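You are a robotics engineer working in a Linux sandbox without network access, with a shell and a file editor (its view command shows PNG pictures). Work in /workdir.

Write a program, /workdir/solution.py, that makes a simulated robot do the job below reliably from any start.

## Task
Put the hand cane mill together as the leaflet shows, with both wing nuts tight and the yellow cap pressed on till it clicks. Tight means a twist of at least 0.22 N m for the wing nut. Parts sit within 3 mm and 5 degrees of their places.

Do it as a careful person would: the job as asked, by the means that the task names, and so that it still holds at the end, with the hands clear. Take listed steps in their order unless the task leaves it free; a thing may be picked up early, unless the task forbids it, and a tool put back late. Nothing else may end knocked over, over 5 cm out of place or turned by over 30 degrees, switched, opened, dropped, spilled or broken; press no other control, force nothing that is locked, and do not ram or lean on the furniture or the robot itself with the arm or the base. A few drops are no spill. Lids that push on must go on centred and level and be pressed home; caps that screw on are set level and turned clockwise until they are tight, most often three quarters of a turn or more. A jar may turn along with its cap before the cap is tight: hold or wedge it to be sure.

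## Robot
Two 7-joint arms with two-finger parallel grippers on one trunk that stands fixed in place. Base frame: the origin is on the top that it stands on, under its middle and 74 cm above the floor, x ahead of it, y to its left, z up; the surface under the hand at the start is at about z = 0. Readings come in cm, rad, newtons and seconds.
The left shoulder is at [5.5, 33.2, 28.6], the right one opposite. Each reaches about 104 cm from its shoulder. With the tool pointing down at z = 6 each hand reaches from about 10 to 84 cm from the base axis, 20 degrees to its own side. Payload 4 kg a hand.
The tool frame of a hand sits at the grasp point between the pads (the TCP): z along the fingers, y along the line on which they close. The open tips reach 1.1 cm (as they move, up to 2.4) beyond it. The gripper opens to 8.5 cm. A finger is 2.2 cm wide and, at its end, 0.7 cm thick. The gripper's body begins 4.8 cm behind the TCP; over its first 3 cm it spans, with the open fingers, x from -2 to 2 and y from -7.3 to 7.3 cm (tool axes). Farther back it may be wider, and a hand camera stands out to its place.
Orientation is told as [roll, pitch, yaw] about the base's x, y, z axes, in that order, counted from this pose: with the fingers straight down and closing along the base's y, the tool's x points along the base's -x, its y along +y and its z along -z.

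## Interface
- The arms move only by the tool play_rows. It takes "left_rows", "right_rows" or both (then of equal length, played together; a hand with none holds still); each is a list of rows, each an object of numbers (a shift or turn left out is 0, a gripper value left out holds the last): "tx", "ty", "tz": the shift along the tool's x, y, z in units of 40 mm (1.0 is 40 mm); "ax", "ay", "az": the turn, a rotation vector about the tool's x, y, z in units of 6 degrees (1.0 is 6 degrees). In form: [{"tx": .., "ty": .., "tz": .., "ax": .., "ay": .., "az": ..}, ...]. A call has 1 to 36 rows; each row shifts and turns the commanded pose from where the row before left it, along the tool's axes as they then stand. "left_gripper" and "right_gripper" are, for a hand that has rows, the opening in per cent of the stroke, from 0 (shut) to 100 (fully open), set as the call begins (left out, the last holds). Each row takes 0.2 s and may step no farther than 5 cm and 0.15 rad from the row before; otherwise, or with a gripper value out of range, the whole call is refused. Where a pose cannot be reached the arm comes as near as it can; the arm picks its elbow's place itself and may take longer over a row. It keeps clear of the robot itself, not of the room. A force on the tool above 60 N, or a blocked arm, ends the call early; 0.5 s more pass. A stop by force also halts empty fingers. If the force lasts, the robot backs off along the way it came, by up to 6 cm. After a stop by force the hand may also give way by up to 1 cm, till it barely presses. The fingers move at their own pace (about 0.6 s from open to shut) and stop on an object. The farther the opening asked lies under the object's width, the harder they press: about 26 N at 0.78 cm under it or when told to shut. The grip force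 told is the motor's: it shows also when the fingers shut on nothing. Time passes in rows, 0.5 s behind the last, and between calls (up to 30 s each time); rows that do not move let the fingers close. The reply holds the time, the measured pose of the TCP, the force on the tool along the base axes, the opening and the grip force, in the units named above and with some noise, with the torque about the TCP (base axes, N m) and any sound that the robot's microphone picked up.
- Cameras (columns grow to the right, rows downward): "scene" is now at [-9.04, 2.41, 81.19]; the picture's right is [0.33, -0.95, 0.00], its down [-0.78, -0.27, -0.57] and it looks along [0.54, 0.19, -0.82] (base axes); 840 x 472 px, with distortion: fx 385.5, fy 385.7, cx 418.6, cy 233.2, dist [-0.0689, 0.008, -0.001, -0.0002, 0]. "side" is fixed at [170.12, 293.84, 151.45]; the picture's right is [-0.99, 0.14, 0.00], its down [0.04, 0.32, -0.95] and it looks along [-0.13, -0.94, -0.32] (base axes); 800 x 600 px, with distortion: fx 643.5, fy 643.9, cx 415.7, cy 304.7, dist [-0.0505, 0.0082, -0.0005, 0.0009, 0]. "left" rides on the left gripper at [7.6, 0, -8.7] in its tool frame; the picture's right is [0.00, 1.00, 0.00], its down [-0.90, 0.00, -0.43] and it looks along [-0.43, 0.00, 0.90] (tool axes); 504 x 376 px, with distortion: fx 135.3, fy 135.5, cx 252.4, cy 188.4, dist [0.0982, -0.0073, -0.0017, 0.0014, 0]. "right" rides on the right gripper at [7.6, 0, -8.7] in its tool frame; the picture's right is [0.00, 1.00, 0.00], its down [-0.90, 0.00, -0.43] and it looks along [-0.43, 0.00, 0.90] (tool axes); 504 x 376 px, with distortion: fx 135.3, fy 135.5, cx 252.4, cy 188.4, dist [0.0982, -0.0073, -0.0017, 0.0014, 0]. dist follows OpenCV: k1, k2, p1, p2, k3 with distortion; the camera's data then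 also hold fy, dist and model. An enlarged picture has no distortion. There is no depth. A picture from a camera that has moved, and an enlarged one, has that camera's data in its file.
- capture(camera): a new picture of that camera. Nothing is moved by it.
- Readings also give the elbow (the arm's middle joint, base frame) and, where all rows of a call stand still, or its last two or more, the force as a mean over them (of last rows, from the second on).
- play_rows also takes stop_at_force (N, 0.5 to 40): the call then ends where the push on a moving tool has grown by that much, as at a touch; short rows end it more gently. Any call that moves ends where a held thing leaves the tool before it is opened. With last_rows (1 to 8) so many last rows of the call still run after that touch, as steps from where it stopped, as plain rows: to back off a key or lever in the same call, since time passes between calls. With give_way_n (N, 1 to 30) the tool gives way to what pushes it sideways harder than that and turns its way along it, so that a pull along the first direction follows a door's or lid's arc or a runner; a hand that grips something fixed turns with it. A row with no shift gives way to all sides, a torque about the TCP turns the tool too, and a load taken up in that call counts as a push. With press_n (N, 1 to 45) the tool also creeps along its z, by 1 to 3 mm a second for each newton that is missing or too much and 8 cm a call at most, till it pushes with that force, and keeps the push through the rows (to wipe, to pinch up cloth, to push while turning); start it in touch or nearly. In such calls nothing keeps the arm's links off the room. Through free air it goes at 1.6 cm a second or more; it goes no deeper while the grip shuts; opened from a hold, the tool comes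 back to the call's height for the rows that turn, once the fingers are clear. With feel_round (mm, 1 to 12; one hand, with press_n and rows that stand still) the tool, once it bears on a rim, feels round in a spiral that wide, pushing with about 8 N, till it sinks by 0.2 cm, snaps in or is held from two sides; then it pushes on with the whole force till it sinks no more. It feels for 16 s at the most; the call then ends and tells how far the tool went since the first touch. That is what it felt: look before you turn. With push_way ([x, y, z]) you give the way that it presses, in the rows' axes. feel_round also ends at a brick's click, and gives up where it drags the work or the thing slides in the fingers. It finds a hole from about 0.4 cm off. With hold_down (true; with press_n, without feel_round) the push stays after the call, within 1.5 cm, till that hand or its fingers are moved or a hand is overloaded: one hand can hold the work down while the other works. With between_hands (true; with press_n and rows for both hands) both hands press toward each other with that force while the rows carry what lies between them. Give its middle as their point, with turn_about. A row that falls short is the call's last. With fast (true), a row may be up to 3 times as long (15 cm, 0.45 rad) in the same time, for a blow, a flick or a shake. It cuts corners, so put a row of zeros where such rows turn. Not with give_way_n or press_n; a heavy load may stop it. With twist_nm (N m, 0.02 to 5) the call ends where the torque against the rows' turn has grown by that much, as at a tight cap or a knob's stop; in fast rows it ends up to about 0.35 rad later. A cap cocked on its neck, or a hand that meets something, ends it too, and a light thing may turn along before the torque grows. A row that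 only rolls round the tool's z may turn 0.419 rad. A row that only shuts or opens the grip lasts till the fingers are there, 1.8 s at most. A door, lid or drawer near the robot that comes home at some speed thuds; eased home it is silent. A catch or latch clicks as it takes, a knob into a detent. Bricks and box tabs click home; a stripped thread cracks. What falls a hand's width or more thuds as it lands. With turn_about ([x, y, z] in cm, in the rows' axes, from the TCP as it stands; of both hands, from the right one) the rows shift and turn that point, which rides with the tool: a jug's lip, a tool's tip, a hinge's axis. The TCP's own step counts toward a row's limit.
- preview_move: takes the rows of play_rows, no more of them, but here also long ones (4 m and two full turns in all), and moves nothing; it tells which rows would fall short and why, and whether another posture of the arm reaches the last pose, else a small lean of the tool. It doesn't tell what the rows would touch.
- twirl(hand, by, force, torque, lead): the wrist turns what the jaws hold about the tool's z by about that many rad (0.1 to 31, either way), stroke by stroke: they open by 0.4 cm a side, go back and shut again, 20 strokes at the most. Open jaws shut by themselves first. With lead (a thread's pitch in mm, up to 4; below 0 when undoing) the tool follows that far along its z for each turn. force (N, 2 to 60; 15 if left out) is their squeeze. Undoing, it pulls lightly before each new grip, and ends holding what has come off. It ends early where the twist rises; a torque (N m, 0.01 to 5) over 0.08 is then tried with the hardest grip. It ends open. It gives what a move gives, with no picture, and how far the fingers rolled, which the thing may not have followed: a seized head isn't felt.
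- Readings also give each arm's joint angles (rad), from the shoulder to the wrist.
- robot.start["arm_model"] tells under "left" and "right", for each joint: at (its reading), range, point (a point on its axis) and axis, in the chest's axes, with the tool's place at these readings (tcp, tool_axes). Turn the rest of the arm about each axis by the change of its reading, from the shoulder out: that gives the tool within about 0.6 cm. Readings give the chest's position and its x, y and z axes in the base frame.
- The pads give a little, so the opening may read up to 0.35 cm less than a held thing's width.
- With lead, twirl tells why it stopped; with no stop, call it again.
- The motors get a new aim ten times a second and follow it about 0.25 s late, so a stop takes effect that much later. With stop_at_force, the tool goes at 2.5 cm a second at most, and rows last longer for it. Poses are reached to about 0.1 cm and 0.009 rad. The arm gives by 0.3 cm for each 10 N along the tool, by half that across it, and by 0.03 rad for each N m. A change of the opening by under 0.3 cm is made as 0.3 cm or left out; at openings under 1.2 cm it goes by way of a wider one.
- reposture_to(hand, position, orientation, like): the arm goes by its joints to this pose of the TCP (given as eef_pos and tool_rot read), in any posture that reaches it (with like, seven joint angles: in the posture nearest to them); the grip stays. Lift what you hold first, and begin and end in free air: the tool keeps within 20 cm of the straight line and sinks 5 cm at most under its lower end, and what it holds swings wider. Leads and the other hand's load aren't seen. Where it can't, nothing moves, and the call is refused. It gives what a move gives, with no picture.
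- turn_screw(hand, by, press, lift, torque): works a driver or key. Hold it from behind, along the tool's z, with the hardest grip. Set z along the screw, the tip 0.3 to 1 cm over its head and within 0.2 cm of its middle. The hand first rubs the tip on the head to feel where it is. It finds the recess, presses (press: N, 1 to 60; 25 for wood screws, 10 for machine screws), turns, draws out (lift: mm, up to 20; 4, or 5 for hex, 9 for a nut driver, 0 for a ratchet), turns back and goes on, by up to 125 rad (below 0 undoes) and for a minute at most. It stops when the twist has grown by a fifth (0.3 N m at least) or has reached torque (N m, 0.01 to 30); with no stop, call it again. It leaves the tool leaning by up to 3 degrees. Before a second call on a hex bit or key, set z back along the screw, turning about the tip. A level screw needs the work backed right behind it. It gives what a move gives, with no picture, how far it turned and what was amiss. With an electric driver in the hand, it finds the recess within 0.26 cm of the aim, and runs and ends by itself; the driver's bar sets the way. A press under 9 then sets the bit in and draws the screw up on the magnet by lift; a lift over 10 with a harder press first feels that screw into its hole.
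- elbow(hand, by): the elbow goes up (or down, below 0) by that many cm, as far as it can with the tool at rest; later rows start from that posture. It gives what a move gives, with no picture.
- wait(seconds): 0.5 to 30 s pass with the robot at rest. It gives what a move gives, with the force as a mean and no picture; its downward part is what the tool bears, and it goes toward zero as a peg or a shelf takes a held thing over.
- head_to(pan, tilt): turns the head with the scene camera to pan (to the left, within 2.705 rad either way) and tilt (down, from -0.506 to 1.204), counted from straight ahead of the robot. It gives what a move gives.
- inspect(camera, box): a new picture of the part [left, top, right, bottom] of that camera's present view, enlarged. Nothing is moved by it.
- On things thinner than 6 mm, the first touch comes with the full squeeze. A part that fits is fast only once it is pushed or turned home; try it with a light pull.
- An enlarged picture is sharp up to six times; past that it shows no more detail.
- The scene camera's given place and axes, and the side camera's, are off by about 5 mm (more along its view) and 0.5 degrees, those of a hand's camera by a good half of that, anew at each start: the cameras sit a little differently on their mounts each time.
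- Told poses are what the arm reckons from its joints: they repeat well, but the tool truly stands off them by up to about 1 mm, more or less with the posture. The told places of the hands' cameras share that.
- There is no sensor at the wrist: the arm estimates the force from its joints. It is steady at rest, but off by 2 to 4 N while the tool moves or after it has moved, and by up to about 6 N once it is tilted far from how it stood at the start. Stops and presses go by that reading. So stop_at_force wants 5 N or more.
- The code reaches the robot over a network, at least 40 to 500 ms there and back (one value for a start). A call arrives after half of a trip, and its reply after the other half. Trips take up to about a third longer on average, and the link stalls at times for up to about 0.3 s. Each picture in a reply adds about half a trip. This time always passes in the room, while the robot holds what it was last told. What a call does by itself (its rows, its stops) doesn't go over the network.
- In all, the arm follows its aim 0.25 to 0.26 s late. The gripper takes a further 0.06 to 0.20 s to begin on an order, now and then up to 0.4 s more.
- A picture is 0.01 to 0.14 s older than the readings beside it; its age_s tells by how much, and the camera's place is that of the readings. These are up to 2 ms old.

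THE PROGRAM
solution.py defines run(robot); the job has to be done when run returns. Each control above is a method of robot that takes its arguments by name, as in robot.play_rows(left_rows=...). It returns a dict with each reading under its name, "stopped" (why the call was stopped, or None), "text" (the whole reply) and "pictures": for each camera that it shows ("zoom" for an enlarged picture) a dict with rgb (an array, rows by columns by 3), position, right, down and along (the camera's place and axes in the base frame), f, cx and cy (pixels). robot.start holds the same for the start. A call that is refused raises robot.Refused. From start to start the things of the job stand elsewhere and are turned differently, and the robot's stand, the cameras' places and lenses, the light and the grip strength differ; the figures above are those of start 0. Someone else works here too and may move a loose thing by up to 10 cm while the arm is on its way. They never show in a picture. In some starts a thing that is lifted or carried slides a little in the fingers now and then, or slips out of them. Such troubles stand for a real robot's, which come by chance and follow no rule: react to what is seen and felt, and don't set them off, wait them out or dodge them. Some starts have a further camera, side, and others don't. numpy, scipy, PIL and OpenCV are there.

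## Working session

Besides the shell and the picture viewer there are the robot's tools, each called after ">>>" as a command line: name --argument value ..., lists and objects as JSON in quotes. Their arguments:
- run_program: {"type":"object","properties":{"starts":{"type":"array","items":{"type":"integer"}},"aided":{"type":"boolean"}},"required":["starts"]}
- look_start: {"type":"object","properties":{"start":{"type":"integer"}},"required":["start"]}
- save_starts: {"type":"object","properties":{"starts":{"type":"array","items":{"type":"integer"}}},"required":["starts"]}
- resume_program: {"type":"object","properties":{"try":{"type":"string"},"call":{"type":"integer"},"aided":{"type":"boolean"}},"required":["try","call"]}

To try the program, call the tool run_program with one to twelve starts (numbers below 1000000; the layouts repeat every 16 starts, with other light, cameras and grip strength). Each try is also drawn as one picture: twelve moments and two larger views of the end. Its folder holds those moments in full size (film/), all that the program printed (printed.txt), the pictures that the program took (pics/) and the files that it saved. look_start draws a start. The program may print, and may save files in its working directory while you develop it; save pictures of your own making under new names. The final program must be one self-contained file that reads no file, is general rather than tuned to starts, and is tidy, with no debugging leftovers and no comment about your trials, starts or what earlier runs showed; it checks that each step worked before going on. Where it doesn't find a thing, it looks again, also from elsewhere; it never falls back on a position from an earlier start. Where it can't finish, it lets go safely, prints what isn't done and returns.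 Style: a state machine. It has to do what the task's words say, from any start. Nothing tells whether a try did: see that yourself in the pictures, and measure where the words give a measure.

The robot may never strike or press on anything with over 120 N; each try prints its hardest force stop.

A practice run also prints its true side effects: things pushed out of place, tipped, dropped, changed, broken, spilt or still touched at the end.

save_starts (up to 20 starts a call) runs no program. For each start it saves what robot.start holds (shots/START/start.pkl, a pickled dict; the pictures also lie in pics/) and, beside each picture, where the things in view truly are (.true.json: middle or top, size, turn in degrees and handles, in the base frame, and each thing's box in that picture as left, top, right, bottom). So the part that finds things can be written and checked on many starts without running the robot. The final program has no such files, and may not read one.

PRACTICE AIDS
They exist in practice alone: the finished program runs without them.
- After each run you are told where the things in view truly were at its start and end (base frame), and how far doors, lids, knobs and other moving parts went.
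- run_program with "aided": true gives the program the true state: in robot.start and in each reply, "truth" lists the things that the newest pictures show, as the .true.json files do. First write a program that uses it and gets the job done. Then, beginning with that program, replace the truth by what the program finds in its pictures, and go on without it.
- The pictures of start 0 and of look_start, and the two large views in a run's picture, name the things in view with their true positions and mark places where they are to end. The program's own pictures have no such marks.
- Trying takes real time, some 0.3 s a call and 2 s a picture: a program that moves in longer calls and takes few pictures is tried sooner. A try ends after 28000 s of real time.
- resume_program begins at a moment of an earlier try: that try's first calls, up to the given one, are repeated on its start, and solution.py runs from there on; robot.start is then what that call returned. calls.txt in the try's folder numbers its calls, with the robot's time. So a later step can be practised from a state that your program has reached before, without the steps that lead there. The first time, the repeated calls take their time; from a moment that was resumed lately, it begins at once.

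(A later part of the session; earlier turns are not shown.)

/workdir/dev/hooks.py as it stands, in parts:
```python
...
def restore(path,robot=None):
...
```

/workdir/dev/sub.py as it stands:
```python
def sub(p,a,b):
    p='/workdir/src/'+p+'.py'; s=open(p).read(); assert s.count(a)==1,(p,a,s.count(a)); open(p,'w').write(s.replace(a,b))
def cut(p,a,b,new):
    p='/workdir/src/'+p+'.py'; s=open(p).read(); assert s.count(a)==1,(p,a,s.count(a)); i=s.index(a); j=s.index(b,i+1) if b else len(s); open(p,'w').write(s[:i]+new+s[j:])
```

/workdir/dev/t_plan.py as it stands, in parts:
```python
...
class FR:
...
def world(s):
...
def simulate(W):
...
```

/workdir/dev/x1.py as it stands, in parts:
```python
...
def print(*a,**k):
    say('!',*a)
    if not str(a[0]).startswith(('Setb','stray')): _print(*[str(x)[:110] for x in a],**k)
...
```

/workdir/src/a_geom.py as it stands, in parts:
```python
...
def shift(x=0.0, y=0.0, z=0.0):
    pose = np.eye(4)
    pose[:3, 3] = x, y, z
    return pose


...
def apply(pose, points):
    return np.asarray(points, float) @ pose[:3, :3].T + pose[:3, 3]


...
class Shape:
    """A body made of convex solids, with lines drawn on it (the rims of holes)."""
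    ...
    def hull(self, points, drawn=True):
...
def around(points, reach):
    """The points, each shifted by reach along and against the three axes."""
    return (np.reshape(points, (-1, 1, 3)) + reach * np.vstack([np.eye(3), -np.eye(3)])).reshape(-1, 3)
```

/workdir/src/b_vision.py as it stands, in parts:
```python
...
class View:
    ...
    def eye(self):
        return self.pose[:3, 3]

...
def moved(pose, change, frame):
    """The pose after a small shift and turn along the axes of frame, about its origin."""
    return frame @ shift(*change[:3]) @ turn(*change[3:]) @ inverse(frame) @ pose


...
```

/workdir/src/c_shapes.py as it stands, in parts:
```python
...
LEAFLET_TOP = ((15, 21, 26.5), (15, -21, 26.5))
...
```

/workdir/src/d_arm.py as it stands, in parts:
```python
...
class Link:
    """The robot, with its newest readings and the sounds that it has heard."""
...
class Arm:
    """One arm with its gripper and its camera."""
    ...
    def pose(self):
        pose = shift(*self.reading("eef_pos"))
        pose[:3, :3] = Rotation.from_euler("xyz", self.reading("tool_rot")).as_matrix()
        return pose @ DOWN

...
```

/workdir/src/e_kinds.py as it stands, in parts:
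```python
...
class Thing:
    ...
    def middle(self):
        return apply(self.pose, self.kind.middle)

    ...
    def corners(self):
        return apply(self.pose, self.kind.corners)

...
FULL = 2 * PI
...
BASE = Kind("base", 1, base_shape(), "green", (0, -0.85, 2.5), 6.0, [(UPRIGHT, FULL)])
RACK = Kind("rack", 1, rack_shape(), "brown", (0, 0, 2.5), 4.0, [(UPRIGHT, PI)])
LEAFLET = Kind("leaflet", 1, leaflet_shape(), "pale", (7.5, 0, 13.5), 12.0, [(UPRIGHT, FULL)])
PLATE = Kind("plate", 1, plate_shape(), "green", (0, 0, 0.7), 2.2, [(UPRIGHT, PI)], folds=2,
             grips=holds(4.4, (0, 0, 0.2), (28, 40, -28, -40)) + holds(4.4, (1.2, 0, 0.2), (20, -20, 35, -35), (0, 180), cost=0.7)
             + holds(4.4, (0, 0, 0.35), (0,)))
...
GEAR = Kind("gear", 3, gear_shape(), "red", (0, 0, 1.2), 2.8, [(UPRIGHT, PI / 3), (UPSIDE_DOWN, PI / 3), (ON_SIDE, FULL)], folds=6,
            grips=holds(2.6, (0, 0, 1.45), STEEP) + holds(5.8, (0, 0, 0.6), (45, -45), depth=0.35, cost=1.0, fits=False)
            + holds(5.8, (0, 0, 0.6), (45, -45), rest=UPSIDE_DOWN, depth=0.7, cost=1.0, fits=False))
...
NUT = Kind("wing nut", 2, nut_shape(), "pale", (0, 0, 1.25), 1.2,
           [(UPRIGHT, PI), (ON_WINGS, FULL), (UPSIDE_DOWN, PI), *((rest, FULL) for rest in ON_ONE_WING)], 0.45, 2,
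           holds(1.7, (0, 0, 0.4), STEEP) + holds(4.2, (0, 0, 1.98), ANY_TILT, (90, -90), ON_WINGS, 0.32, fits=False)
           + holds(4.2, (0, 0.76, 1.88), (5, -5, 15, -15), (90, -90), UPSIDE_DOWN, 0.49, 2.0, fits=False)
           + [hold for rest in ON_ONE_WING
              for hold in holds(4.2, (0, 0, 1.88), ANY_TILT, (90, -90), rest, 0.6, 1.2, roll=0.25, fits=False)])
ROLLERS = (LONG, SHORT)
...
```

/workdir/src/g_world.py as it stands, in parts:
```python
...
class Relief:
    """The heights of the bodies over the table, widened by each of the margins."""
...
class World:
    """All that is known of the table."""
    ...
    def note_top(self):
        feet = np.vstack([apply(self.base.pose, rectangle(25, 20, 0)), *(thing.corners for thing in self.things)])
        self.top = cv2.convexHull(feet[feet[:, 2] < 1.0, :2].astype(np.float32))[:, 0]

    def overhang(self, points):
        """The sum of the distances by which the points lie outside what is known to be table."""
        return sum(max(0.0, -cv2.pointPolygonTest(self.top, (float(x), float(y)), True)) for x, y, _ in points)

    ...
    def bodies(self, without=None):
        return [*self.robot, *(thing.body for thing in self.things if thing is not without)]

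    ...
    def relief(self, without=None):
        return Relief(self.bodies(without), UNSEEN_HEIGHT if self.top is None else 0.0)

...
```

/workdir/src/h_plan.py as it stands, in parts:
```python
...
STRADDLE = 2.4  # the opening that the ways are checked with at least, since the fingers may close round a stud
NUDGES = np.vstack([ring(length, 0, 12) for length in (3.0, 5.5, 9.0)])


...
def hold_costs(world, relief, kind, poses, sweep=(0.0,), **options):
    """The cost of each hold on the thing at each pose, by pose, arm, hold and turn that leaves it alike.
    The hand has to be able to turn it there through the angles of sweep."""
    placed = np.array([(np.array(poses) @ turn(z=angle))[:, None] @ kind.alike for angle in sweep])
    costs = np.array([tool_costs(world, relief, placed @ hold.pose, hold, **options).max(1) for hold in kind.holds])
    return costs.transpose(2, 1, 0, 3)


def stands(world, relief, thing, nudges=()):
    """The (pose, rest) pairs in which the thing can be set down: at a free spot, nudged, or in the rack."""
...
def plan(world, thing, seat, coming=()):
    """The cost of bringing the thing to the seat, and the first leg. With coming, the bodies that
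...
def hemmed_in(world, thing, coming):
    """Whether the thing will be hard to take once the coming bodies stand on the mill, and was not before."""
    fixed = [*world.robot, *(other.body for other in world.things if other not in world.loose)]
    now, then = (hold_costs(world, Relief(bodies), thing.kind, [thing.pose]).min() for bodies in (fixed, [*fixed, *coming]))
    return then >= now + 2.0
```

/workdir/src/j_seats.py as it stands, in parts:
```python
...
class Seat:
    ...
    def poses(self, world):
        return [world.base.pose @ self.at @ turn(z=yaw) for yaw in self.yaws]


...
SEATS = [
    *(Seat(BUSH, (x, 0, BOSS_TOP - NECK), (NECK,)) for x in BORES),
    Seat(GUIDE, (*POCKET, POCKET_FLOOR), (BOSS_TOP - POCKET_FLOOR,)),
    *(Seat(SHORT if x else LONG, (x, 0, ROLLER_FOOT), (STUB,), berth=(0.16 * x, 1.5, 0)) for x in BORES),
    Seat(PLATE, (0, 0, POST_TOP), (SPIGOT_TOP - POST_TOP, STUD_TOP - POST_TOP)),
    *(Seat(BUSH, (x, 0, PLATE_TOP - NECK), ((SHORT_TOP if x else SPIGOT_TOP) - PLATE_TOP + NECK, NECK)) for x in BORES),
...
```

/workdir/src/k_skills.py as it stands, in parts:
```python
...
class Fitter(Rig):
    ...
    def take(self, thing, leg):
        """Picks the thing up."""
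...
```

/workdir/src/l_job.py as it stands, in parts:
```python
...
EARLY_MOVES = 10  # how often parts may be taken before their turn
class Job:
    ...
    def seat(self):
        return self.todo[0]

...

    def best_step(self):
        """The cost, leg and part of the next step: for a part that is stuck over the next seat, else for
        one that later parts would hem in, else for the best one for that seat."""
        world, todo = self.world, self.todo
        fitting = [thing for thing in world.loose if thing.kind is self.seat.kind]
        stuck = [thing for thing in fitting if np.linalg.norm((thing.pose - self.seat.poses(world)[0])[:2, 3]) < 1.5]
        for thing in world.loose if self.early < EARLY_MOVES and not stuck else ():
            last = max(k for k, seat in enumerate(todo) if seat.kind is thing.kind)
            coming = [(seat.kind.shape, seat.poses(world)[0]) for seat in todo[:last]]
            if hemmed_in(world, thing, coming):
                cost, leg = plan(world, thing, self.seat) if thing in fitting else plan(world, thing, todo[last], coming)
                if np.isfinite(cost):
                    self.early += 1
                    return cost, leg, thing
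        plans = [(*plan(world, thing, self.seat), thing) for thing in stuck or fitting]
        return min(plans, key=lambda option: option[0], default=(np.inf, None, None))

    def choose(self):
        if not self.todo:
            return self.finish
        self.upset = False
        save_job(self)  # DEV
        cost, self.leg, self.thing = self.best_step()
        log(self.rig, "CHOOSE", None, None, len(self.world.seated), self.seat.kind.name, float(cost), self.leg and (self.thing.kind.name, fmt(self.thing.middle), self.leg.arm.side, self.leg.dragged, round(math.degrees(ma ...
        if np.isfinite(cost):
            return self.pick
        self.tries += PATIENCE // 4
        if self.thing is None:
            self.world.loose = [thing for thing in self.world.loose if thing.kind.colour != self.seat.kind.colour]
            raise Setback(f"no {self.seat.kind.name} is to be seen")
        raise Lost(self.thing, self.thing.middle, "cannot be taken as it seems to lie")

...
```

View /workdir/runs/081_start144/film.png

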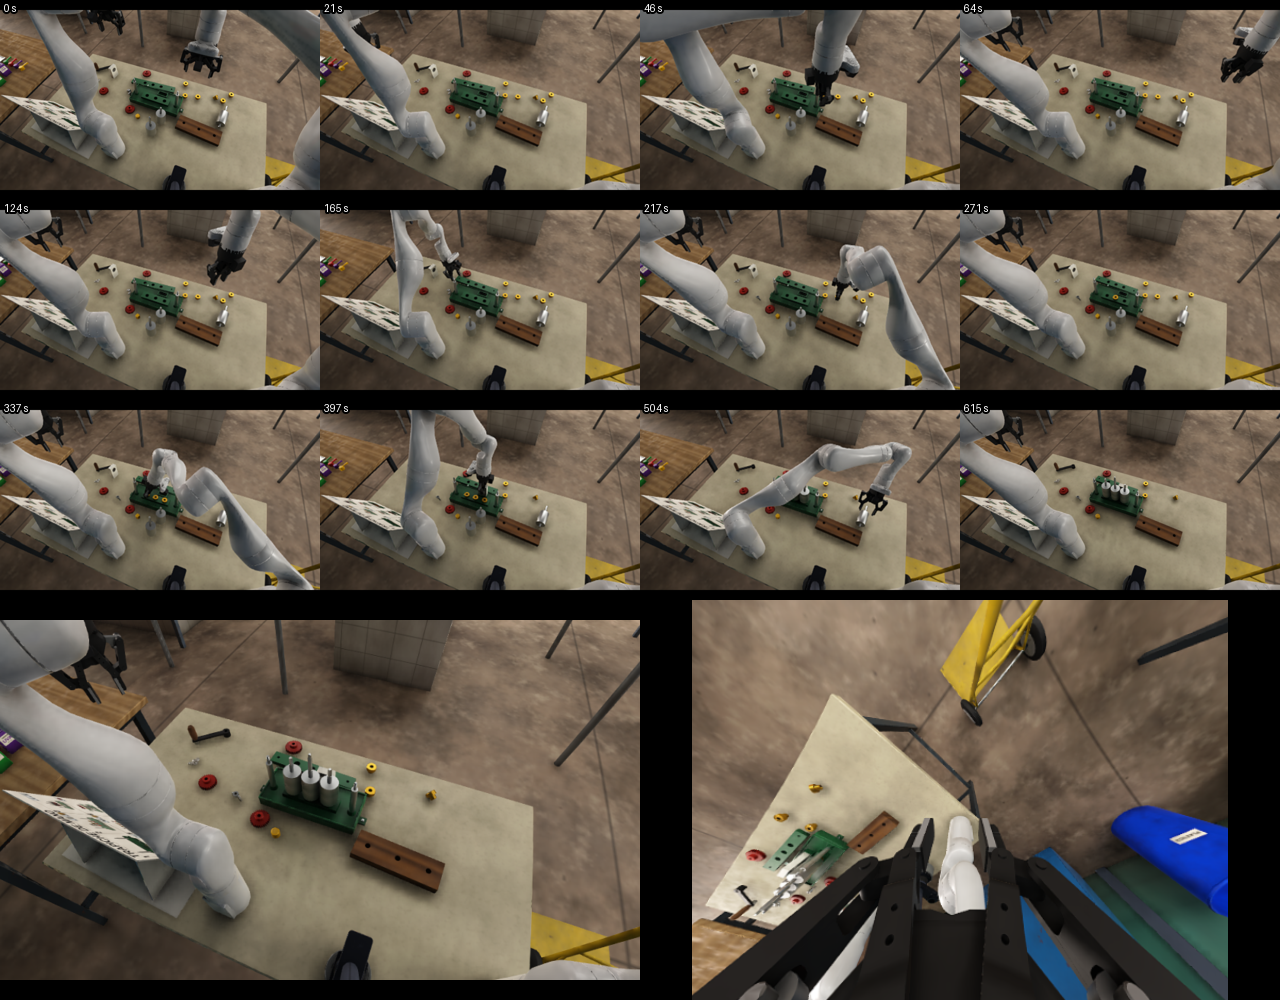

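View /workdir/runs/081_start143/film.png

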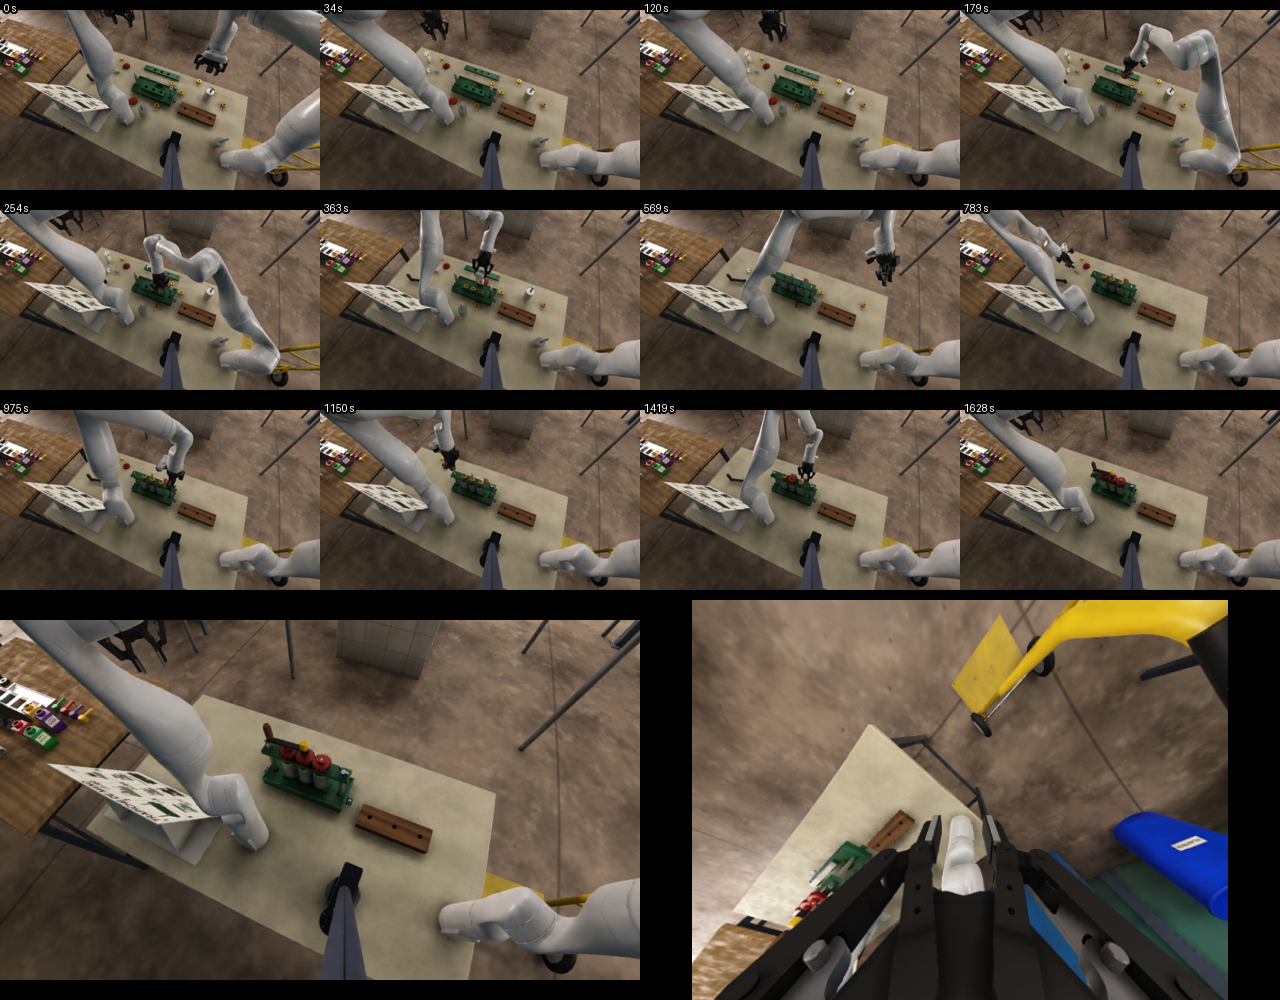

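```bash
cd /workdir; cat dev/env.py; grep -n "^PLATE = " -A4 src/e_kinds.py; grep -n "STEEP\b.*=\|ANY_TILT =" src/e_kinds.py; sed -n '/def hand_shape/,/^$/p;/def finger_shape/,/^$/p;/def palm_shape/,/^$/p;/def base_shape/,/^$/p;/def plate_shape/,/^$/p' src/c_shapes.py; ls runs/*/world.pkl runs/*/0[345]?_views.pkl | wc -l; time python3 dev/t_plan.py 0
```

```text
import sys; sys.path[:0]=['/workdir/src','/workdir/dev']
import glob as _g
for _f in sorted(_g.glob('/workdir/src/*.py'))+['/workdir/dev/hooks.py']:
    exec(compile(''.join(l if not l.startswith('from ') or 'scipy' in l else '\n' for l in open(_f)),_f,'exec'))
from meas import draw,tile,bundle
from truth import truth
exec(open('/workdir/dev/x1.py').read().split('_out=[]')[0])
108:PLATE = Kind("plate", 1, plate_shape(), "green", (0, 0, 0.7), 2.2, [(UPRIGHT, PI)], folds=2,
109-             grips=holds(4.4, (0, 0, 0.2), (28, 40, -28, -40)) + holds(4.4, (1.2, 0, 0.2), (20, -20, 35, -35), (0, 180), cost=0.7)
110-             + holds(4.4, (0, 0, 0.35), (0,)))
111-BUSH = Kind("bush", 6, bush_shape(), "yellow", (0, 0, 1.5), 1.6,
112-            [(UPRIGHT, 0), (UPSIDE_DOWN, 0), (ON_RIMS, FULL), (ON_SIDE, FULL)], folds=24,
101:STEEP = (0, 20, -20, 40, -40)
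102:ANY_TILT = (*STEEP, 55, -47, 68)
116:           grips=holds(2.5, (0, 0, 0.4), STEEP) + holds(2.5, (0, 0, 0.25), (45, -45), aside=0.35)
119:            grips=holds(2.6, (0, 0, 1.45), STEEP) + holds(5.8, (0, 0, 0.6), (45, -45), depth=0.35, cost=1.0, fits=False)
130:             holds(2.2, (0, 0, 3.7), (0, 20, -20)) + holds(2.2, (0, 0, 6.5), STEEP, cost=0.5)
131:             + holds(2.2, (0, 0, 3.0), STEEP, rest=UPSIDE_DOWN) + holds(2.2, (0, 0, 3.8), (0, 45, -45), (0, 180), ON_SIDE, 0.8, 0.3)
135:           holds(1.7, (0, 0, 0.4), STEEP) + holds(4.2, (0, 0, 1.98), ANY_TILT, (90, -90), ON_WINGS, 0.32, fits=False)
def base_shape():
    """x runs along the rollers toward the spout's end, y away from the guide's pocket."""
    shape = Shape().box((-14.9, 14.9), (-7.06, 5.36), (0, 3.7), False).box((-8.5, 8.5), (-2.2, 2.2), (0, BOSS_TOP), False)
    shape.box((-5.73, 0.23), (-6.08, -2.92), (0, BOSS_TOP), False)
    shape.box((-17.8, 17.8), (-2.2, 0.5), (0, 1.2), False).box((9.2, 10.8), (-9.3, -7), (0, 2.6), False)  # lugs and spout
    shape.outline(rectangle(8.5, 2.2, BOSS_TOP), UP).outline(rectangle(14.9, 6.21, 3.8, (0, -0.85)), UP)
    shape.outline(rectangle(2.55, 1.15, BOSS_TOP, POCKET), UP).outline(rectangle(2.975, 1.575, BOSS_TOP, POCKET), UP)
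    for x in (-PITCH, 0, PITCH):
        shape.outline(ring(1.03, BOSS_TOP, x=x), UP)
    for x in (-POST, POST):
        shape.lathe([(0.9, 4.0), (0.9, POST_TOP)], x=x)
        shape.add(stud_shape(STUD_TOP - POST_TOP), shift(x, 0, POST_TOP))
    return shape

def plate_shape():
    shape = Shape().box((-14.5, 14.5), (-2.2, 2.2), (0, PLATE_THICKNESS))
    for x, radius in ((-POST, 0.44), (-PITCH, 1.03), (0, 1.03), (PITCH, 1.03), (POST, 0.44)):
        shape.outline(ring(radius, PLATE_THICKNESS, x=x), UP).outline(ring(radius, 0, x=x), -UP)
    return shape

def finger_shape(width):
    """The fingers in the tool frame."""
    shape, tip, half = Shape(), tip_reach(width), width / 2
    face = [(side * 1.1, tip - 3.75) for side in (-1, 1)]
    face += [(side * 0.55 * (1 + math.cos(angle)), tip - 0.55 * (1 - math.sin(angle)))
             for side in (-1, 1) for angle in np.linspace(0, PI / 2, 4)]
    for side in (-1, 1):
        for layer in ((0.002, 0.15), (0.152, 0.65)):
            shape.hull([(x, side * (half + y), z) for x, z in face for y in layer])
        shape.box((-1.9, 1.9), (side * (half + 0.1), side * (half + 2.5)), (tip - 6, tip - 4.0), False)
        shape.box((-0.7, 0.7), (side * (half + 0.66), side * (half + 1.3)), (tip - 4, tip - 0.7), False)
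    return shape

def palm_shape():
    return Shape().box((-2, 2), (-3.8, 3.8), (-8.8, -4.8))

def hand_shape(width):
    """The gripper behind its fingers, its camera and the wrist, in the tool frame."""
    tip, half = tip_reach(width), width / 2
    span = 6.5 + 0.1 * width
    links = ((half + 2.5, tip - 4.0), (half + 3.1, tip - 4.8), (span, -4.8), (span, -9.0), (half + 0.1, -9.0), (half + 0.1, tip - 4.0))
    shape = palm_shape().lathe([(3.8, -8.8), (4.7, -17), (4.7, -25), (6.5, -36)], 12)
    for side in (-1, 1):
        shape.hull([(x, side * y, z) for x in (-1.95, 1.95) for y, z in links])
    return shape.box((-5.4, 9.8), (-2, 2), (-12.4, -8.7)).box((0, 7.9), (-4.5, 4.5), (-18, -15))
99
0 5s *plat l8.4D(20>20r0); *wing l17.4D(20>20r1); shor l6.7(25>65r0); plat l3.2(20>20); wing l8.8(47>66r0); wing l12.6(0>0r1); wing l8.5(47>66r0); gear l3.2(20>20); cap r5.1(20>20r0)
real	0m24.196s
user	0m24.155s
sys	0m0.136s
```

```bash
cd /workdir; cat > dev/t_pert.py <<'EOF'
# t_pert.py layout seeds... : plans with the things' poses jittered as the cameras would
exec(open('/workdir/dev/t_plan.py').read().split("if __name__")[0])
def jitter(W,seed,amp=0.12):
    r=np.random.default_rng(seed)
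    for t in W.things:
        t.pose=moved(t.pose,(*r.normal(0,amp*(0.6 if t.kind is BASE else 1),2),0,0,0,r.normal(0,amp/max(4,t.kind.radius)*0.7)),shift(*t.middle))
    W.note_top(); return W
if __name__=='__main__':
    s=int(sys.argv[1])
    for seed in map(int,sys.argv[2:]): print(s,seed,simulate(jitter(world(s),seed)),flush=True)
EOF
cat > /tmp/q.py <<'EOF'
exec(open('/workdir/dev/t_pert.py').read().split("if __name__=='__main__':\n    s=")[0])
for seed in map(int,sys.argv[1:]):
    W=jitter(world(0),seed); th=[t for t in W.loose if t.kind is PLATE][0]
    coming=[(seat.kind.shape,seat.poses(W)[0]) for seat in SEATS[:7]]
    fixed=[*W.robot,*(o.body for o in W.things if o not in W.loose)]
    now,then=(hold_costs(W,Relief(b),PLATE,[th.pose]).min() for b in (fixed,[*fixed,*coming]))
    now2,then2=(hold_costs(W,Relief(b),PLATE,[th.pose]).min() for b in (W.bodies(th),[*W.bodies(th),*coming]))
    c,leg=plan(W,th,SEATS[7],coming)
    st=stands(W,Relief([*W.bodies(th),*coming]),th,NUDGES)
    print(seed,fmt(th.middle),'fixed %.1f %.1f all %.1f %.1f'%(now,then,now2,then2),'plan %.1f'%c,leg and leg.dragged,leg and fmt((leg.end-th.pose)[:2,3]),len(st),flush=True)
EOF
python3 /tmp/q.py 0 1 2 3 4 5 6 7 > /tmp/a.txt 2>&1 & python3 /tmp/q.py 8 9 10 11 12 13 14 15 > /tmp/b.txt 2>&1; wait; cat /tmp/a.txt /tmp/b.txt; awk '{printf "%s:%s:%s ", $1,$2,substr($4,1,4)}' runs/081_start144/calls.txt | cut -c500-1600
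```

```text
0 [51.2 31.6 .70] fixed inf inf all inf inf plan 8.4 True [2.6 1.5] 4
1 [51.3 31.7 .70] fixed inf inf all inf inf plan 8.4 True [2.6 1.5] 5
2 [51.2 31.8 .70] fixed inf inf all inf inf plan 8.4 True [2.6 1.5] 4
3 [51.7 31.7 .70] fixed 2.8 2.8 all 2.8 2.8 plan 10.4 False [2.6 -1.5] 4
4 [51.3 31.7 .70] fixed inf inf all inf inf plan 8.1 True [3.0 .00] 6
5 [51.5 31.7 .70] fixed 2.8 2.8 all 2.8 2.8 plan 10.4 False [2.6 -1.5] 4
6 [51.4 31.7 .70] fixed inf inf all inf inf plan 8.4 True [2.6 1.5] 4
7 [51.2 31.8 .70] fixed inf inf all inf inf plan 8.4 True [2.6 1.5] 4
8 [51.5 31.8 .70] fixed 2.8 2.8 all 2.8 2.8 plan 10.4 False [2.6 -1.5] 4
9 [51.2 31.5 .70] fixed inf inf all inf inf plan 8.4 True [2.6 1.5] 4
10 [51.3 31.6 .70] fixed inf inf all inf inf plan 8.4 True [2.6 1.5] 4
11 [51.1 31.9 .70] fixed inf inf all inf inf plan 8.4 True [2.6 1.5] 4
12 [51.4 31.7 .70] fixed inf inf all inf inf plan 8.7 True [2.6 -1.5] 4
13 [51.4 31.8 .70] fixed inf inf all inf inf plan 8.7 True [2.6 -1.5] 3
14 [51.2 32.0 .70] fixed inf inf all inf inf plan 8.5 True [2.6 -1.5] 4
15 [51.6 31.8 .70] fixed 2.8 2.8 all 2.8 2.8 plan 10.4 False [2.6 -1.5] 4
70.6:insp 41:106.8:play 42:108.1:play 43:110.4:play 44:111.7:play 45:112.0:insp 46:117.0:play 47:118.3:play 48:123.0:play 49:124.3:play 50:124.5:insp 51:127.6:play 52:128.9:play 53:129.1:insp 54:133.2:play 55:134.5:play 56:134.7:insp 57:144.9:play 58:146.2:play 59:152.2:play 60:155.3:play 61:155.5:insp 62:158.1:play 63:159.9:play 64:162.7:play 65:164.6:play 66:166.1:play 67:166.3:insp 68:179.7:play 69:184.4:play 70:184.7:insp 71:187.5:play 72:188.8:play 73:193.5:play 74:195.2:play 75:196.7:play 76:196.9:insp 77:205.3:play 78:206.7:play 79:212.3:play 80:214.8:play 81:215.0:insp 82:217.4:play 83:218.7:play 84:220.9:play 85:221.1:insp 86:222.9:play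 87:223.8:play 88:229.1:play 89:230.4:play 90:230.6:insp 91:235.1:play 92:237.6:play 93:237.8:insp 94:240.2:play 95:241.3:play 96:243.6:play 97:243.8:insp 98:248.5:play 99:251.7:play 100:251.9:insp 101:253.5:play 102:254.4:play 103:255.3:play 104:258.2:play 105:259.8:play 106:261.3:play 107:261.5:insp 108:270.6:play 109:271.9:play 110:277.6:play 111:280.1:play 112:280.4:insp 113:282.6:play 114:283.8:play 115:286.1:play 116:286.3:insp 117:289.7:
```

```bash
cd /workdir; cat > /tmp/q.py <<'EOF'
exec(open('/workdir/dev/t_pert.py').read().split("if __name__=='__main__':\n    s=")[0])
for seed in map(int,sys.argv[1:]):
    W=jitter(world(0),seed,0.15); th=[t for t in W.loose if t.kind is PLATE][0]
    for seat in SEATS[:7]:
        t=min([t for t in W.loose if t.kind is seat.kind],key=lambda t:t.middle[1]); W.loose.remove(t); t.pose=seat.poses(W)[0]; t.rest=0; W.seated[seat]=t
    W.loose=[t for t in W.loose if not(t.kind is NUT and t.middle[1]<50)]
    c,leg=plan(W,th,SEATS[7])
    st=stands(W,W.relief(th),th,NUDGES)
    g=min([t for t in W.loose if t.kind is GEAR],key=lambda t:-t.middle[0])
    print(seed,fmt(th.middle),fmt(g.middle),'plan %.1f'%c,leg and leg.dragged,leg and fmt((leg.end-th.pose)[:2,3]),[fmt((p-th.pose)[:2,3]) for p,_ in st][:6],flush=True)
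EOF
python3 /tmp/q.py $(seq 0 11) > /tmp/a.txt 2>&1 & python3 /tmp/q.py $(seq 12 23) > /tmp/b.txt 2>&1; wait; cat /tmp/a.txt /tmp/b.txt
```

```text
0 [51.1 31.6 .70] [59.5 39.7 1.2] plan 8.4 True [2.6 1.5] ['[2.6 1.5]', '[2.6 -1.5]', '[-26.1 31.2]', '[-13.1 18.4]', '[-30.7 6.4]']
1 [51.4 31.7 .70] [59.6 39.9 1.2] plan 8.4 True [2.6 1.5] ['[2.6 1.5]', '[2.6 -1.5]', '[-26.6 31.3]', '[-11.6 18.7]', '[-31.2 5.5]']
2 [51.2 31.8 .70] [59.7 39.9 1.2] plan 8.0 True [3.0 .00] ['[3.0 .00]', '[2.6 1.5]', '[2.6 -1.5]', '[-26.6 30.8]', '[-11.6 18.6]', '[-31.0 5.2]']
3 [51.8 31.7 .70] [59.3 39.9 1.2] plan 11.9 False [-14.4 18.1] ['[1.5 2.6]', '[1.5 -2.6]', '[-27.2 31.3]', '[-14.4 18.1]', '[-32.0 5.9]']
4 [51.3 31.7 .70] [59.7 40.0 1.2] plan 8.1 True [3.0 .00] ['[3.0 .00]', '[2.6 1.5]', '[2.6 -1.5]', '[-26.3 31.7]', '[-12.7 18.3]', '[-31.1 5.1]']
5 [51.6 31.7 .70] [59.7 40.0 1.2] plan 10.4 False [2.6 -1.5] ['[1.5 2.6]', '[2.6 -1.5]', '[-27.0 30.7]', '[-14.2 18.1]', '[-31.4 5.1]']
6 [51.4 31.7 .70] [59.7 39.9 1.2] plan 8.4 True [2.6 1.5] ['[2.6 1.5]', '[2.6 -1.5]', '[-26.4 31.9]', '[-11.4 18.7]', '[-31.2 5.1]']
7 [51.2 31.8 .70] [59.6 39.8 1.2] plan 8.4 True [2.6 1.5] ['[2.6 1.5]', '[2.6 -1.5]', '[-26.4 31.2]', '[-11.8 18.6]', '[-31.0 5.2]']
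8 [51.5 31.8 .70] [59.6 39.8 1.2] plan 10.4 False [2.6 -1.5] ['[1.5 2.6]', '[2.6 -1.5]', '[-26.9 30.8]', '[-13.1 18.2]', '[-31.1 4.4]']
9 [51.2 31.4 .70] [59.6 40.0 1.2] plan 8.1 True [3.0 .00] ['[3.0 .00]', '[2.6 1.5]', '[2.6 -1.5]', '[-26.4 32.0]', '[-11.6 18.8]', '[-31.0 4.8]']
10 [51.2 31.6 .70] [59.4 39.7 1.2] plan 8.7 True [2.6 -1.5] ['[2.6 -1.5]', '[-26.4 31.0]', '[-11.6 18.6]', '[-31.0 6.6]']
11 [51.0 31.9 .70] [59.5 40.0 1.2] plan 8.0 True [3.0 .00] ['[3.0 .00]', '[2.6 1.5]', '[2.6 -1.5]', '[-26.2 30.5]', '[-11.8 18.3]', '[-30.6 6.1]']
12 [51.5 31.7 .70] [59.6 39.9 1.2] plan 10.4 False [2.6 -1.5] ['[1.5 2.6]', '[2.6 -1.5]', '[-26.9 30.9]', '[-11.9 18.7]', '[-31.3 4.9]']
13 [51.4 31.8 .70] [59.5 40.0 1.2] plan 8.5 True [2.6 -1.5] ['[2.6 -1.5]', '[-26.4 31.8]', '[-13.0 18.2]', '[-31.0 5.2]']
14 [51.2 32.1 .70] [59.4 39.7 1.2] plan 9.5 True [2.6 -1.5] ['[2.6 -1.5]', '[-26.4 30.3]', '[-12.2 18.1]', '[-31.0 4.3]']
15 [51.6 31.8 .70] [59.6 39.9 1.2] plan 10.4 False [2.6 -1.5] ['[1.5 2.6]', '[2.6 -1.5]', '[-26.8 31.4]', '[-13.8 18.0]', '[-31.6 5.4]']
16 [51.2 31.7 .70] [59.9 39.9 1.2] plan 8.0 True [3.0 .00] ['[3.0 .00]', '[2.6 1.5]', '[2.6 -1.5]', '[2.8 4.8]', '[-26.2 31.7]', '[-11.4 18.5]']
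17 [51.3 31.4 .70] [59.7 39.7 1.2] plan 8.1 True [3.0 .00] ['[3.0 .00]', '[2.6 1.5]', '[2.6 -1.5]', '[-26.5 31.8]', '[-11.5 18.8]', '[-31.3 6.0]']
18 [51.7 31.6 .70] [59.6 39.7 1.2] plan 9.4 False [2.6 -1.5] ['[1.5 2.6]', '[1.5 -2.6]', '[2.6 -1.5]', '[-27.1 30.4]', '[-12.1 18.6]', '[-31.5 6.4]']
19 [51.4 31.6 .70] [59.6 40.1 1.2] plan 8.4 True [2.6 1.5] ['[2.6 1.5]', '[1.5 2.6]', '[2.6 -1.5]', '[-26.4 31.8]', '[-11.8 18.8]', '[-31.0 6.4]']
20 [51.5 31.7 .70] [59.8 40.0 1.2] plan 10.4 False [3.0 .00] ['[3.0 .00]', '[2.6 1.5]', '[1.5 2.6]', '[2.6 -1.5]', '[-26.9 31.7]', '[-13.5 18.3]']
21 [51.4 31.8 .70] [59.4 39.9 1.2] plan 8.7 True [2.6 -1.5] ['[2.6 -1.5]', '[-26.6 31.4]', '[-11.6 18.6]', '[-31.4 5.4]']
22 [51.2 31.8 .70] [59.4 39.8 1.2] plan 8.4 True [2.6 1.5] ['[2.6 1.5]', '[2.6 -1.5]', '[-26.2 31.2]', '[-11.8 18.4]', '[-31.0 6.4]']
23 [51.4 31.7 .70] [59.5 40.0 1.2] plan 8.7 True [2.6 -1.5] ['[2.6 -1.5]', '[-26.4 31.7]', '[-13.4 18.1]', '[-31.0 4.9]']
```

```bash
cd /workdir; sed -n '/^class Shape/,/def lathe/p' src/a_geom.py; sed -n '/^class Thing/,/^def /p' src/*.py | head -40; grep -n "^def ring" -A6 src/a_geom.py; grep -n "^def around" -A5 src/*.py
```

```text
class Shape:
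    """A body made of convex solids, with lines drawn on it (the rims of holes)."""

    def __init__(self):
        self.solids = []
        self.corners = []
        self.edges = np.zeros((0, 13))  # two ends, the normals of both faces, sharp or not

    @property
    def girth(self):
        """Roughly the body's size."""
        return float(np.linalg.norm(np.ptp(np.vstack(self.corners), axis=0)))

    def hull(self, points, drawn=True):
        points = np.asarray(points, float)
        hull = ConvexHull(points)
        planes = hull.equations
        self.solids.append(planes[np.unique(planes.round(4) + 0.0, axis=0, return_index=True)[1]])
        self.corners.append(points[hull.vertices])
        rows = []
        for i, (triangle, neighbours) in enumerate(zip(hull.simplices, hull.neighbors)):
            for k, j in enumerate(neighbours):
                bend = planes[i, :3] @ planes[j, :3]
                if drawn and i < j and bend < 0.99999:
                    a, b = points[np.delete(triangle, k)]
                    rows.append([*a, *b, *planes[i, :3], *planes[j, :3], bend < 0.8])
        if rows:
            self.edges = np.vstack([self.edges, rows])
        return self

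    def box(self, xs, ys, zs, drawn=True):
        return self.hull([(x, y, z) for x in xs for y in ys for z in zs], drawn)

    def lathe(self, profile, sides=24, drawn=True, **place):
class Thing:
    """One thing of a kind, where it was last seen. rest: how it lies, or None if it leans some other way."""

    def __init__(self, kind, pose, rest=0, score=1.0):
        self.kind, self.pose, self.rest, self.score = kind, pose, rest, score
        self.longness = 0.0

    @property
    def middle(self):
        return apply(self.pose, self.kind.middle)

    @property
    def corners(self):
        return apply(self.pose, self.kind.corners)

    @property
    def period(self):
        """The turn about the vertical after which it looks the same."""
        return FULL if self.rest is None else self.kind.rests[self.rest][1]

    @property
    def doubt(self):
        """How far off it may be from where it was seen."""
        return ANYHOW if self.rest is None else FLAT * (1, 1, 1, 1, 1, self.period > 0)

    @property
    def body(self):
        return self.kind.shape, self.pose


FULL = 2 * PI
FLAT = np.array([0.6, 0.6, 0, 0, 0, 0.15])  # how far off a thing may be that lies on the table
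ANYHOW = np.array([0.5, 0.5, 0.2, 0.15, 0.15, 0.15])  # and one that leans
UPRIGHT, UPSIDE_DOWN, ON_SIDE, ON_FACE, ON_BACK = np.eye(4), turn(x=PI), turn(y=PI / 2), turn(x=PI / 2), turn(x=-PI / 2)
ON_RIMS, ON_WINGS = turn(y=1.107), turn(x=1.97)  # how a bush and a wing nut lie
ON_ONE_WING = [turn(x=1.661) @ turn(z=roll) for roll in (-0.229, 0.229)]
STEEP = (0, 20, -20, 40, -40)
ANY_TILT = (*STEEP, 55, -47, 68)
ROLLER_HOLDS = holds(1.1, (0, 0, 13.4), (0, 20, -20), lean=0.6) + holds(5.2, (0, 0, 5.6), (-45, -55, -65, -90), cost=0.5)

69:def ring(radius, z, sides=24, phase=0.0, x=0.0, y=0.0):
70-    angles = phase + np.arange(sides) * 2 * PI / sides
71-    return np.c_[x + radius * np.cos(angles), y + radius * np.sin(angles), np.full(sides, float(z))]
72-
73-
74-class Shape:
75-    """A body made of convex solids, with lines drawn on it (the rims of holes)."""
src/a_geom.py:165:def around(points, reach):
src/a_geom.py-166-    """The points, each shifted by reach along and against the three axes."""
src/a_geom.py-167-    return (np.reshape(points, (-1, 1, 3)) + reach * np.vstack([np.eye(3), -np.eye(3)])).reshape(-1, 3)
```

```bash
cd /workdir; cat > /tmp/ed.py <<'EOF'
exec(open('/workdir/dev/sub.py').read())
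sub('h_plan','''for length in (3.0, 5.5, 9.0)])
''','''for length in (1.6, 3.0, 5.5, 9.0)])
ELBOW_ROOM, CLEARING = 8.0, 100.0  # the room that is cleared round a part which can't be taken, and the cost of that
''')
s=open('/workdir/src/h_plan.py').read()
s+='''

def crowd_round(world, thing):
    """The room that is wanted round the thing, as a flat body, and the loose things in it, the nearest first."""
    room = Shape().hull(around(thing.corners * (1, 1, 0), ELBOW_ROOM) * (1, 1, 0.05), False)
    cloud = apply(thing.pose, thing.kind.cloud)[:, None, :2]
    gaps = {other: np.linalg.norm(cloud - other.corners[:, :2], axis=2).min() for other in world.loose if other is not thing}
    return (room, np.eye(4)), sorted((other for other in gaps if gaps[other] < 0.7 * ELBOW_ROOM), key=gaps.get)
'''
open('/workdir/src/h_plan.py','w').write(s)
s=open('/workdir/src/l_job.py').read()
a=s.index('    def best_step(self):'); b=s.index('    def choose(self):')
s=s[:a]+'''    def last_turn(self, thing):
        """The place in the order of the last seat that the thing could take."""
        return max(k for k, seat in enumerate(self.todo) if seat.kind is thing.kind)

    def step_for(self, thing, seat, coming=()):
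        """The cost, leg and part of a step that brings the thing on: its own, or else one that clears a neighbour away."""
        cost, leg = plan(self.world, thing, seat, coming)
        room, neighbours = crowd_round(self.world, thing) if np.isinf(cost) else (None, ())
        for other in neighbours:
            clearing, away = plan(self.world, other, self.todo[self.last_turn(other)], [room])
            if np.isfinite(clearing):
                return CLEARING + clearing, away, other
        return cost, leg, thing

    def best_step(self):
        """The next step: for a part that is stuck over the next seat, else for one that later parts would
        hem in, else for the best one for that seat."""
        world, todo = self.world, self.todo
        fitting = [thing for thing in world.loose if thing.kind is self.seat.kind]
        stuck = [thing for thing in fitting if np.linalg.norm((thing.pose - self.seat.poses(world)[0])[:2, 3]) < 1.5]
        for thing in world.loose if self.early < EARLY_MOVES and not stuck else ():
            last = self.last_turn(thing)
            coming = [(seat.kind.shape, seat.poses(world)[0]) for seat in todo[:last]]
            if hemmed_in(world, thing, coming):
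                step = self.step_for(thing, self.seat) if thing in fitting else self.step_for(thing, todo[last], coming)
                if np.isfinite(step[0]):
                    self.early += 1
                    return step
        steps = [self.step_for(thing, self.seat) for thing in stuck or fitting]
        return min(steps, key=lambda step: step[0], default=(np.inf, None, None))

'''+s[b:]
open('/workdir/src/l_job.py','w').write(s)
EOF
python3 /tmp/ed.py
(python3 dev/t_plan.py 0 1 2 3 4 5 6 7 > /tmp/a.txt 2>&1 & python3 dev/t_plan.py 8 9 10 11 12 13 14 15 > /tmp/b.txt 2>&1; wait); cat /tmp/a.txt /tmp/b.txt
```

```text
0 5s *plat l8.4D(20>20r0); *wing l17.4D(20>20r1); shor l6.7(25>65r0); plat l3.2(20>20); wing l8.8(47>66r0); wing l12.6(0>0r1); wing l8.5(47>66r0); gear l3.2(20>20); cap r5.1(20>20r0)
1 2s *plat r8.0D(20>20r0); shor l7.4(25>65r0); plat l2.9(20>20); bush r7.2(40>50r3); wing l12.7(0>0r1); wing l8.6(47>66r0); wing l14.8(40>40r1); wing l8.9(47>66r0)
2 3s plat l2.9(20>20); bush r3.2(20>20); wing l8.8(47>66r0); wing l13.6(0>0r1); wing l9.3(47>66r0)
3 2s *plat l7.5D(20>20r0); *cran l9.7D(40>40r0); plat l3.0(20>20); wing l8.9(47>66r0); wing l13.3(20>20r1); wing l9.4(47>66r0); gear l3.4(40>40); cran l3.7(20>20); cap l5.0(20>20r0)
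4 3s *wing l16.9(20>6r4); shor l10.7(0>0r1); shor l5.7(35>55r0); plat l2.9(20>20); wing l8.4(40>55r0); wing l9.0(47>66r0)
5 3s shor r5.8(25>65r0); plat l2.9(20>20); bush r3.0(20>20); wing l8.6(47>66r0); wing l12.8(0>0r1); wing l8.3(47>66r0); gear r7.4(20>20r0); cap l4.7(20>20r0)
6 2s shor l3.3(20>20); plat l5.3(20>20); wing l9.4(47>66r0); wing l11.7(47>66r0); wing l2.8(0>0); cran l4.2(20>20)
7 3s *gear r5.8(20>20r0); plat l3.0(20>20); wing l8.6(47>66r0); wing l10.7(47>66r0); cap l5.0(20>20r0)
8 5s *shor l16.7D(20>20r1); shor r7.8(25>65r0); plat l3.2(20>20); bush l3.2(40>40); wing l10.5(47>66r0); wing l12.5(20>20r1); wing r8.3(47>66r0); gear l2.5(40>40); cap l5.0(20>20r0)
9 3s shor r6.5(25>65r0); plat l4.2(20>20); wing l8.7(47>66r0); wing l13.2(0>0r1); wing r8.2(47>66r0); cran l3.0(20>20)
10 3s plat r4.1(20>20); wing l12.6(20>20r1); wing r8.4(47>66r0); wing l13.8(20>20r1); wing r8.3(47>66r0); cran l3.2(0>0)
11 2s long r6.6(25>65r0); shor l6.7(35>55r0); plat l4.0(20>20); bush r8.4(55>35r3); bush l3.3(50>40); wing l10.2(47>66r0); wing l17.3(20>20r1); wing l12.4(47>66r0); wing l2.8(0>0); cran l4.6(20>20)
12 4s shor r12.9(0>0r1); shor r5.8(35>55r0); plat l2.9(20>20); bush r5.7(5>5r2); wing l12.4(0>0r1); wing r8.2(47>66r0); wing l14.0(0>0r1); wing r8.3(47>66r0); gear r3.8(20>20)
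13 3s *plat l8.8D(0>0r0); shor l6.1(35>55r0); plat l3.2(20>20); bush r4.0(20>20); wing l13.3(40>40r1); wing l8.7(47>66r0); wing l15.3(40>40r1); wing l9.2(47>66r0)
14 2s plat r2.9(20>20); wing l10.0(47>66r0); wing l13.6(20>20r1); wing l9.4(47>66r0); gear l2.8(40>40)
15 3s plat r2.9(20>20); bush r7.5(0>0r0); wing l12.9(20>20r1); wing l8.7(47>66r0); wing l14.0(20>20r1); wing l9.7(47>66r0); gear l3.2(40>40)
```

```bash
cd /workdir; cat > dev/t_pert.py <<'EOF'
# t_pert.py MOVE layouts seeds : plans with the things' poses jittered as the cameras would, and MOVE things moved
exec(open('/workdir/dev/t_plan.py').read().split("if __name__")[0])
def world(s):
    link=Link(FR(s)); W=World([Arm(link,'left'),Arm(link,'right')])
    for t in restore(f'/workdir/dev/things{s}.pkl'):
        if t.kind in(BASE,RACK,LEAFLET): setattr(W,t.kind.name,t)
        else: W.loose.append(t)
    W.note_top()
    for a in W.arms: a.fence=apply(W.leaflet.pose,LEAFLET_TOP)
    return W
def shake(t,r,amp): t.pose=moved(t.pose,(*r.normal(0,amp*(0.6 if t.kind is BASE else 1),2),0,0,0,r.normal(0,amp/max(4,t.kind.radius)*0.7)),shift(*t.middle))
def displace(W,t,r):
    R=W.relief(t)
    for _ in range(60):
        a=r.uniform(0,FULL); d=r.uniform(3,10)*np.array([math.cos(a),math.sin(a)]); p=shift(*d)@t.pose; c=apply(p,t.kind.corners)
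        if R.gaps([p],t.kind.fine_cloud)[1,0]>-0.1 and W.overhang(c.mean(0)[None])<2: t.pose=p; return fmt(d)
def trial(s,seed,move,stop=None):
    r=np.random.default_rng(seed*16+s); W=world(s)
    for t in W.things: shake(t,r,0.13)
    W.note_top(); job=Job.__new__(Job); job.world=W; job.early=0; out=[]; n=0; when=r.choice(22,move,False); k=0
    while len(W.seated)<len(SEATS):
        cost,leg,th=job.best_step(); seat=job.seat
        if k in when and th and th.pose[2,3]<3 and not(th.kind in ROLLERS and th.pose[2,3]>0.5 and th.rest==0):
            out.append(f'moved {th.kind.name[:5]} {displace(W,th,r)}'); cost,leg,th=job.best_step()
        k+=1; n+=1
        if not np.isfinite(cost) or n>12:
            if stop: return job,th
            out.append(f'{seat.kind.name} FAIL{n} {fmt(th.middle)} r{th.rest}'); leg=None
        elif cost>CLEARING: out.append(f'CLEAR {th.kind.name[:5]} for {seat.kind.name[:5]}')
        if leg and leg.rest is not None: th.pose=leg.end; th.rest=leg.rest; shake(th,r,0.13); continue
        W.loose.remove(th); th.pose=seat.poses(W)[0]; W.seated[seat]=th; n=0
    return f'{k} legs; '+'; '.join(out)
if __name__=='__main__' and len(sys.argv)>3:
    for seed in eval(sys.argv[3]):
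        for s in eval(sys.argv[2]): print(s,seed,trial(s,seed,int(sys.argv[1])),flush=True)
EOF
export OMP_NUM_THREADS=1 OPENBLAS_NUM_THREADS=1
(timeout 560 python3 dev/t_pert.py 3 "range(0,16,2)" "range(20)" > /tmp/a.txt 2>&1 & timeout 560 python3 dev/t_pert.py 3 "range(1,16,2)" "range(20)" > /tmp/b.txt 2>&1; wait); cat /tmp/a.txt /tmp/b.txt | wc -l; grep -h "FAIL\|CLEAR\|Error" /tmp/a.txt /tmp/b.txt
```

```text
48
```

```bash
cd /workdir; export OMP_NUM_THREADS=1 OPENBLAS_NUM_THREADS=1
cat > /tmp/q.py <<'EOF'
import sys; A=sys.argv[1:]; sys.argv=sys.argv[:1]
exec(open('/workdir/dev/t_pert.py').read())
w0=world
for dx in (0.5,1.0,1.8,2.6):
    def world(s):
        W=w0(s); g=min([t for t in W.loose if t.kind is GEAR],key=lambda t:-t.middle[0]); g.pose=shift(-dx)@g.pose; return W
    for seed in range(4): print(dx,seed,trial(0,seed,0),flush=True)
EOF
(timeout 560 python3 /tmp/q.py > /tmp/a.txt 2>&1 & timeout 560 python3 dev/t_pert.py 0 "(1,3,4,8,13,11,6)" "range(20,40)" > /tmp/b.txt 2>&1; wait); cat /tmp/a.txt; cat /tmp/b.txt | tr '\n' '|'
```

```text
0.5 0 25 legs; 
0.5 1 25 legs; 
0.5 2 25 legs; 
0.5 3 25 legs; 
1.0 0 26 legs; CLEAR gear for bush
1.0 1 26 legs; CLEAR gear for bush
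1.0 2 26 legs; CLEAR gear for bush
1.0 3 25 legs; 
1.8 0 26 legs; CLEAR gear for bush
1.8 1 26 legs; CLEAR gear for bush
1.8 2 26 legs; CLEAR gear for bush
1.8 3 25 legs; 
2.6 0 26 legs; CLEAR gear for bush
2.6 1 26 legs; CLEAR gear for bush
2.6 2 26 legs; CLEAR gear for bush
2.6 3 25 legs; 
1 20 25 legs; |3 20 24 legs; |4 20 23 legs; |8 20 24 legs; |13 20 24 legs; |11 20 24 legs; |6 20 21 legs; |1 21 25 legs; |3 21 24 legs; |4 21 23 legs; |8 21 23 legs; |13 21 24 legs; |11 21 24 legs; |6 21 21 legs; |1 22 25 legs; |3 22 24 legs; |4 22 24 legs; |8 22 24 legs; |13 22 24 legs; |11 22 24 legs; |6 22 20 legs; |1 23 25 legs; |3 23 24 legs; |4 23 24 legs; |8 23 24 legs; |13 23 24 legs; |11 23 24 legs; |6 23 20 legs; |1 24 25 legs; |3 24 23 legs; |
```

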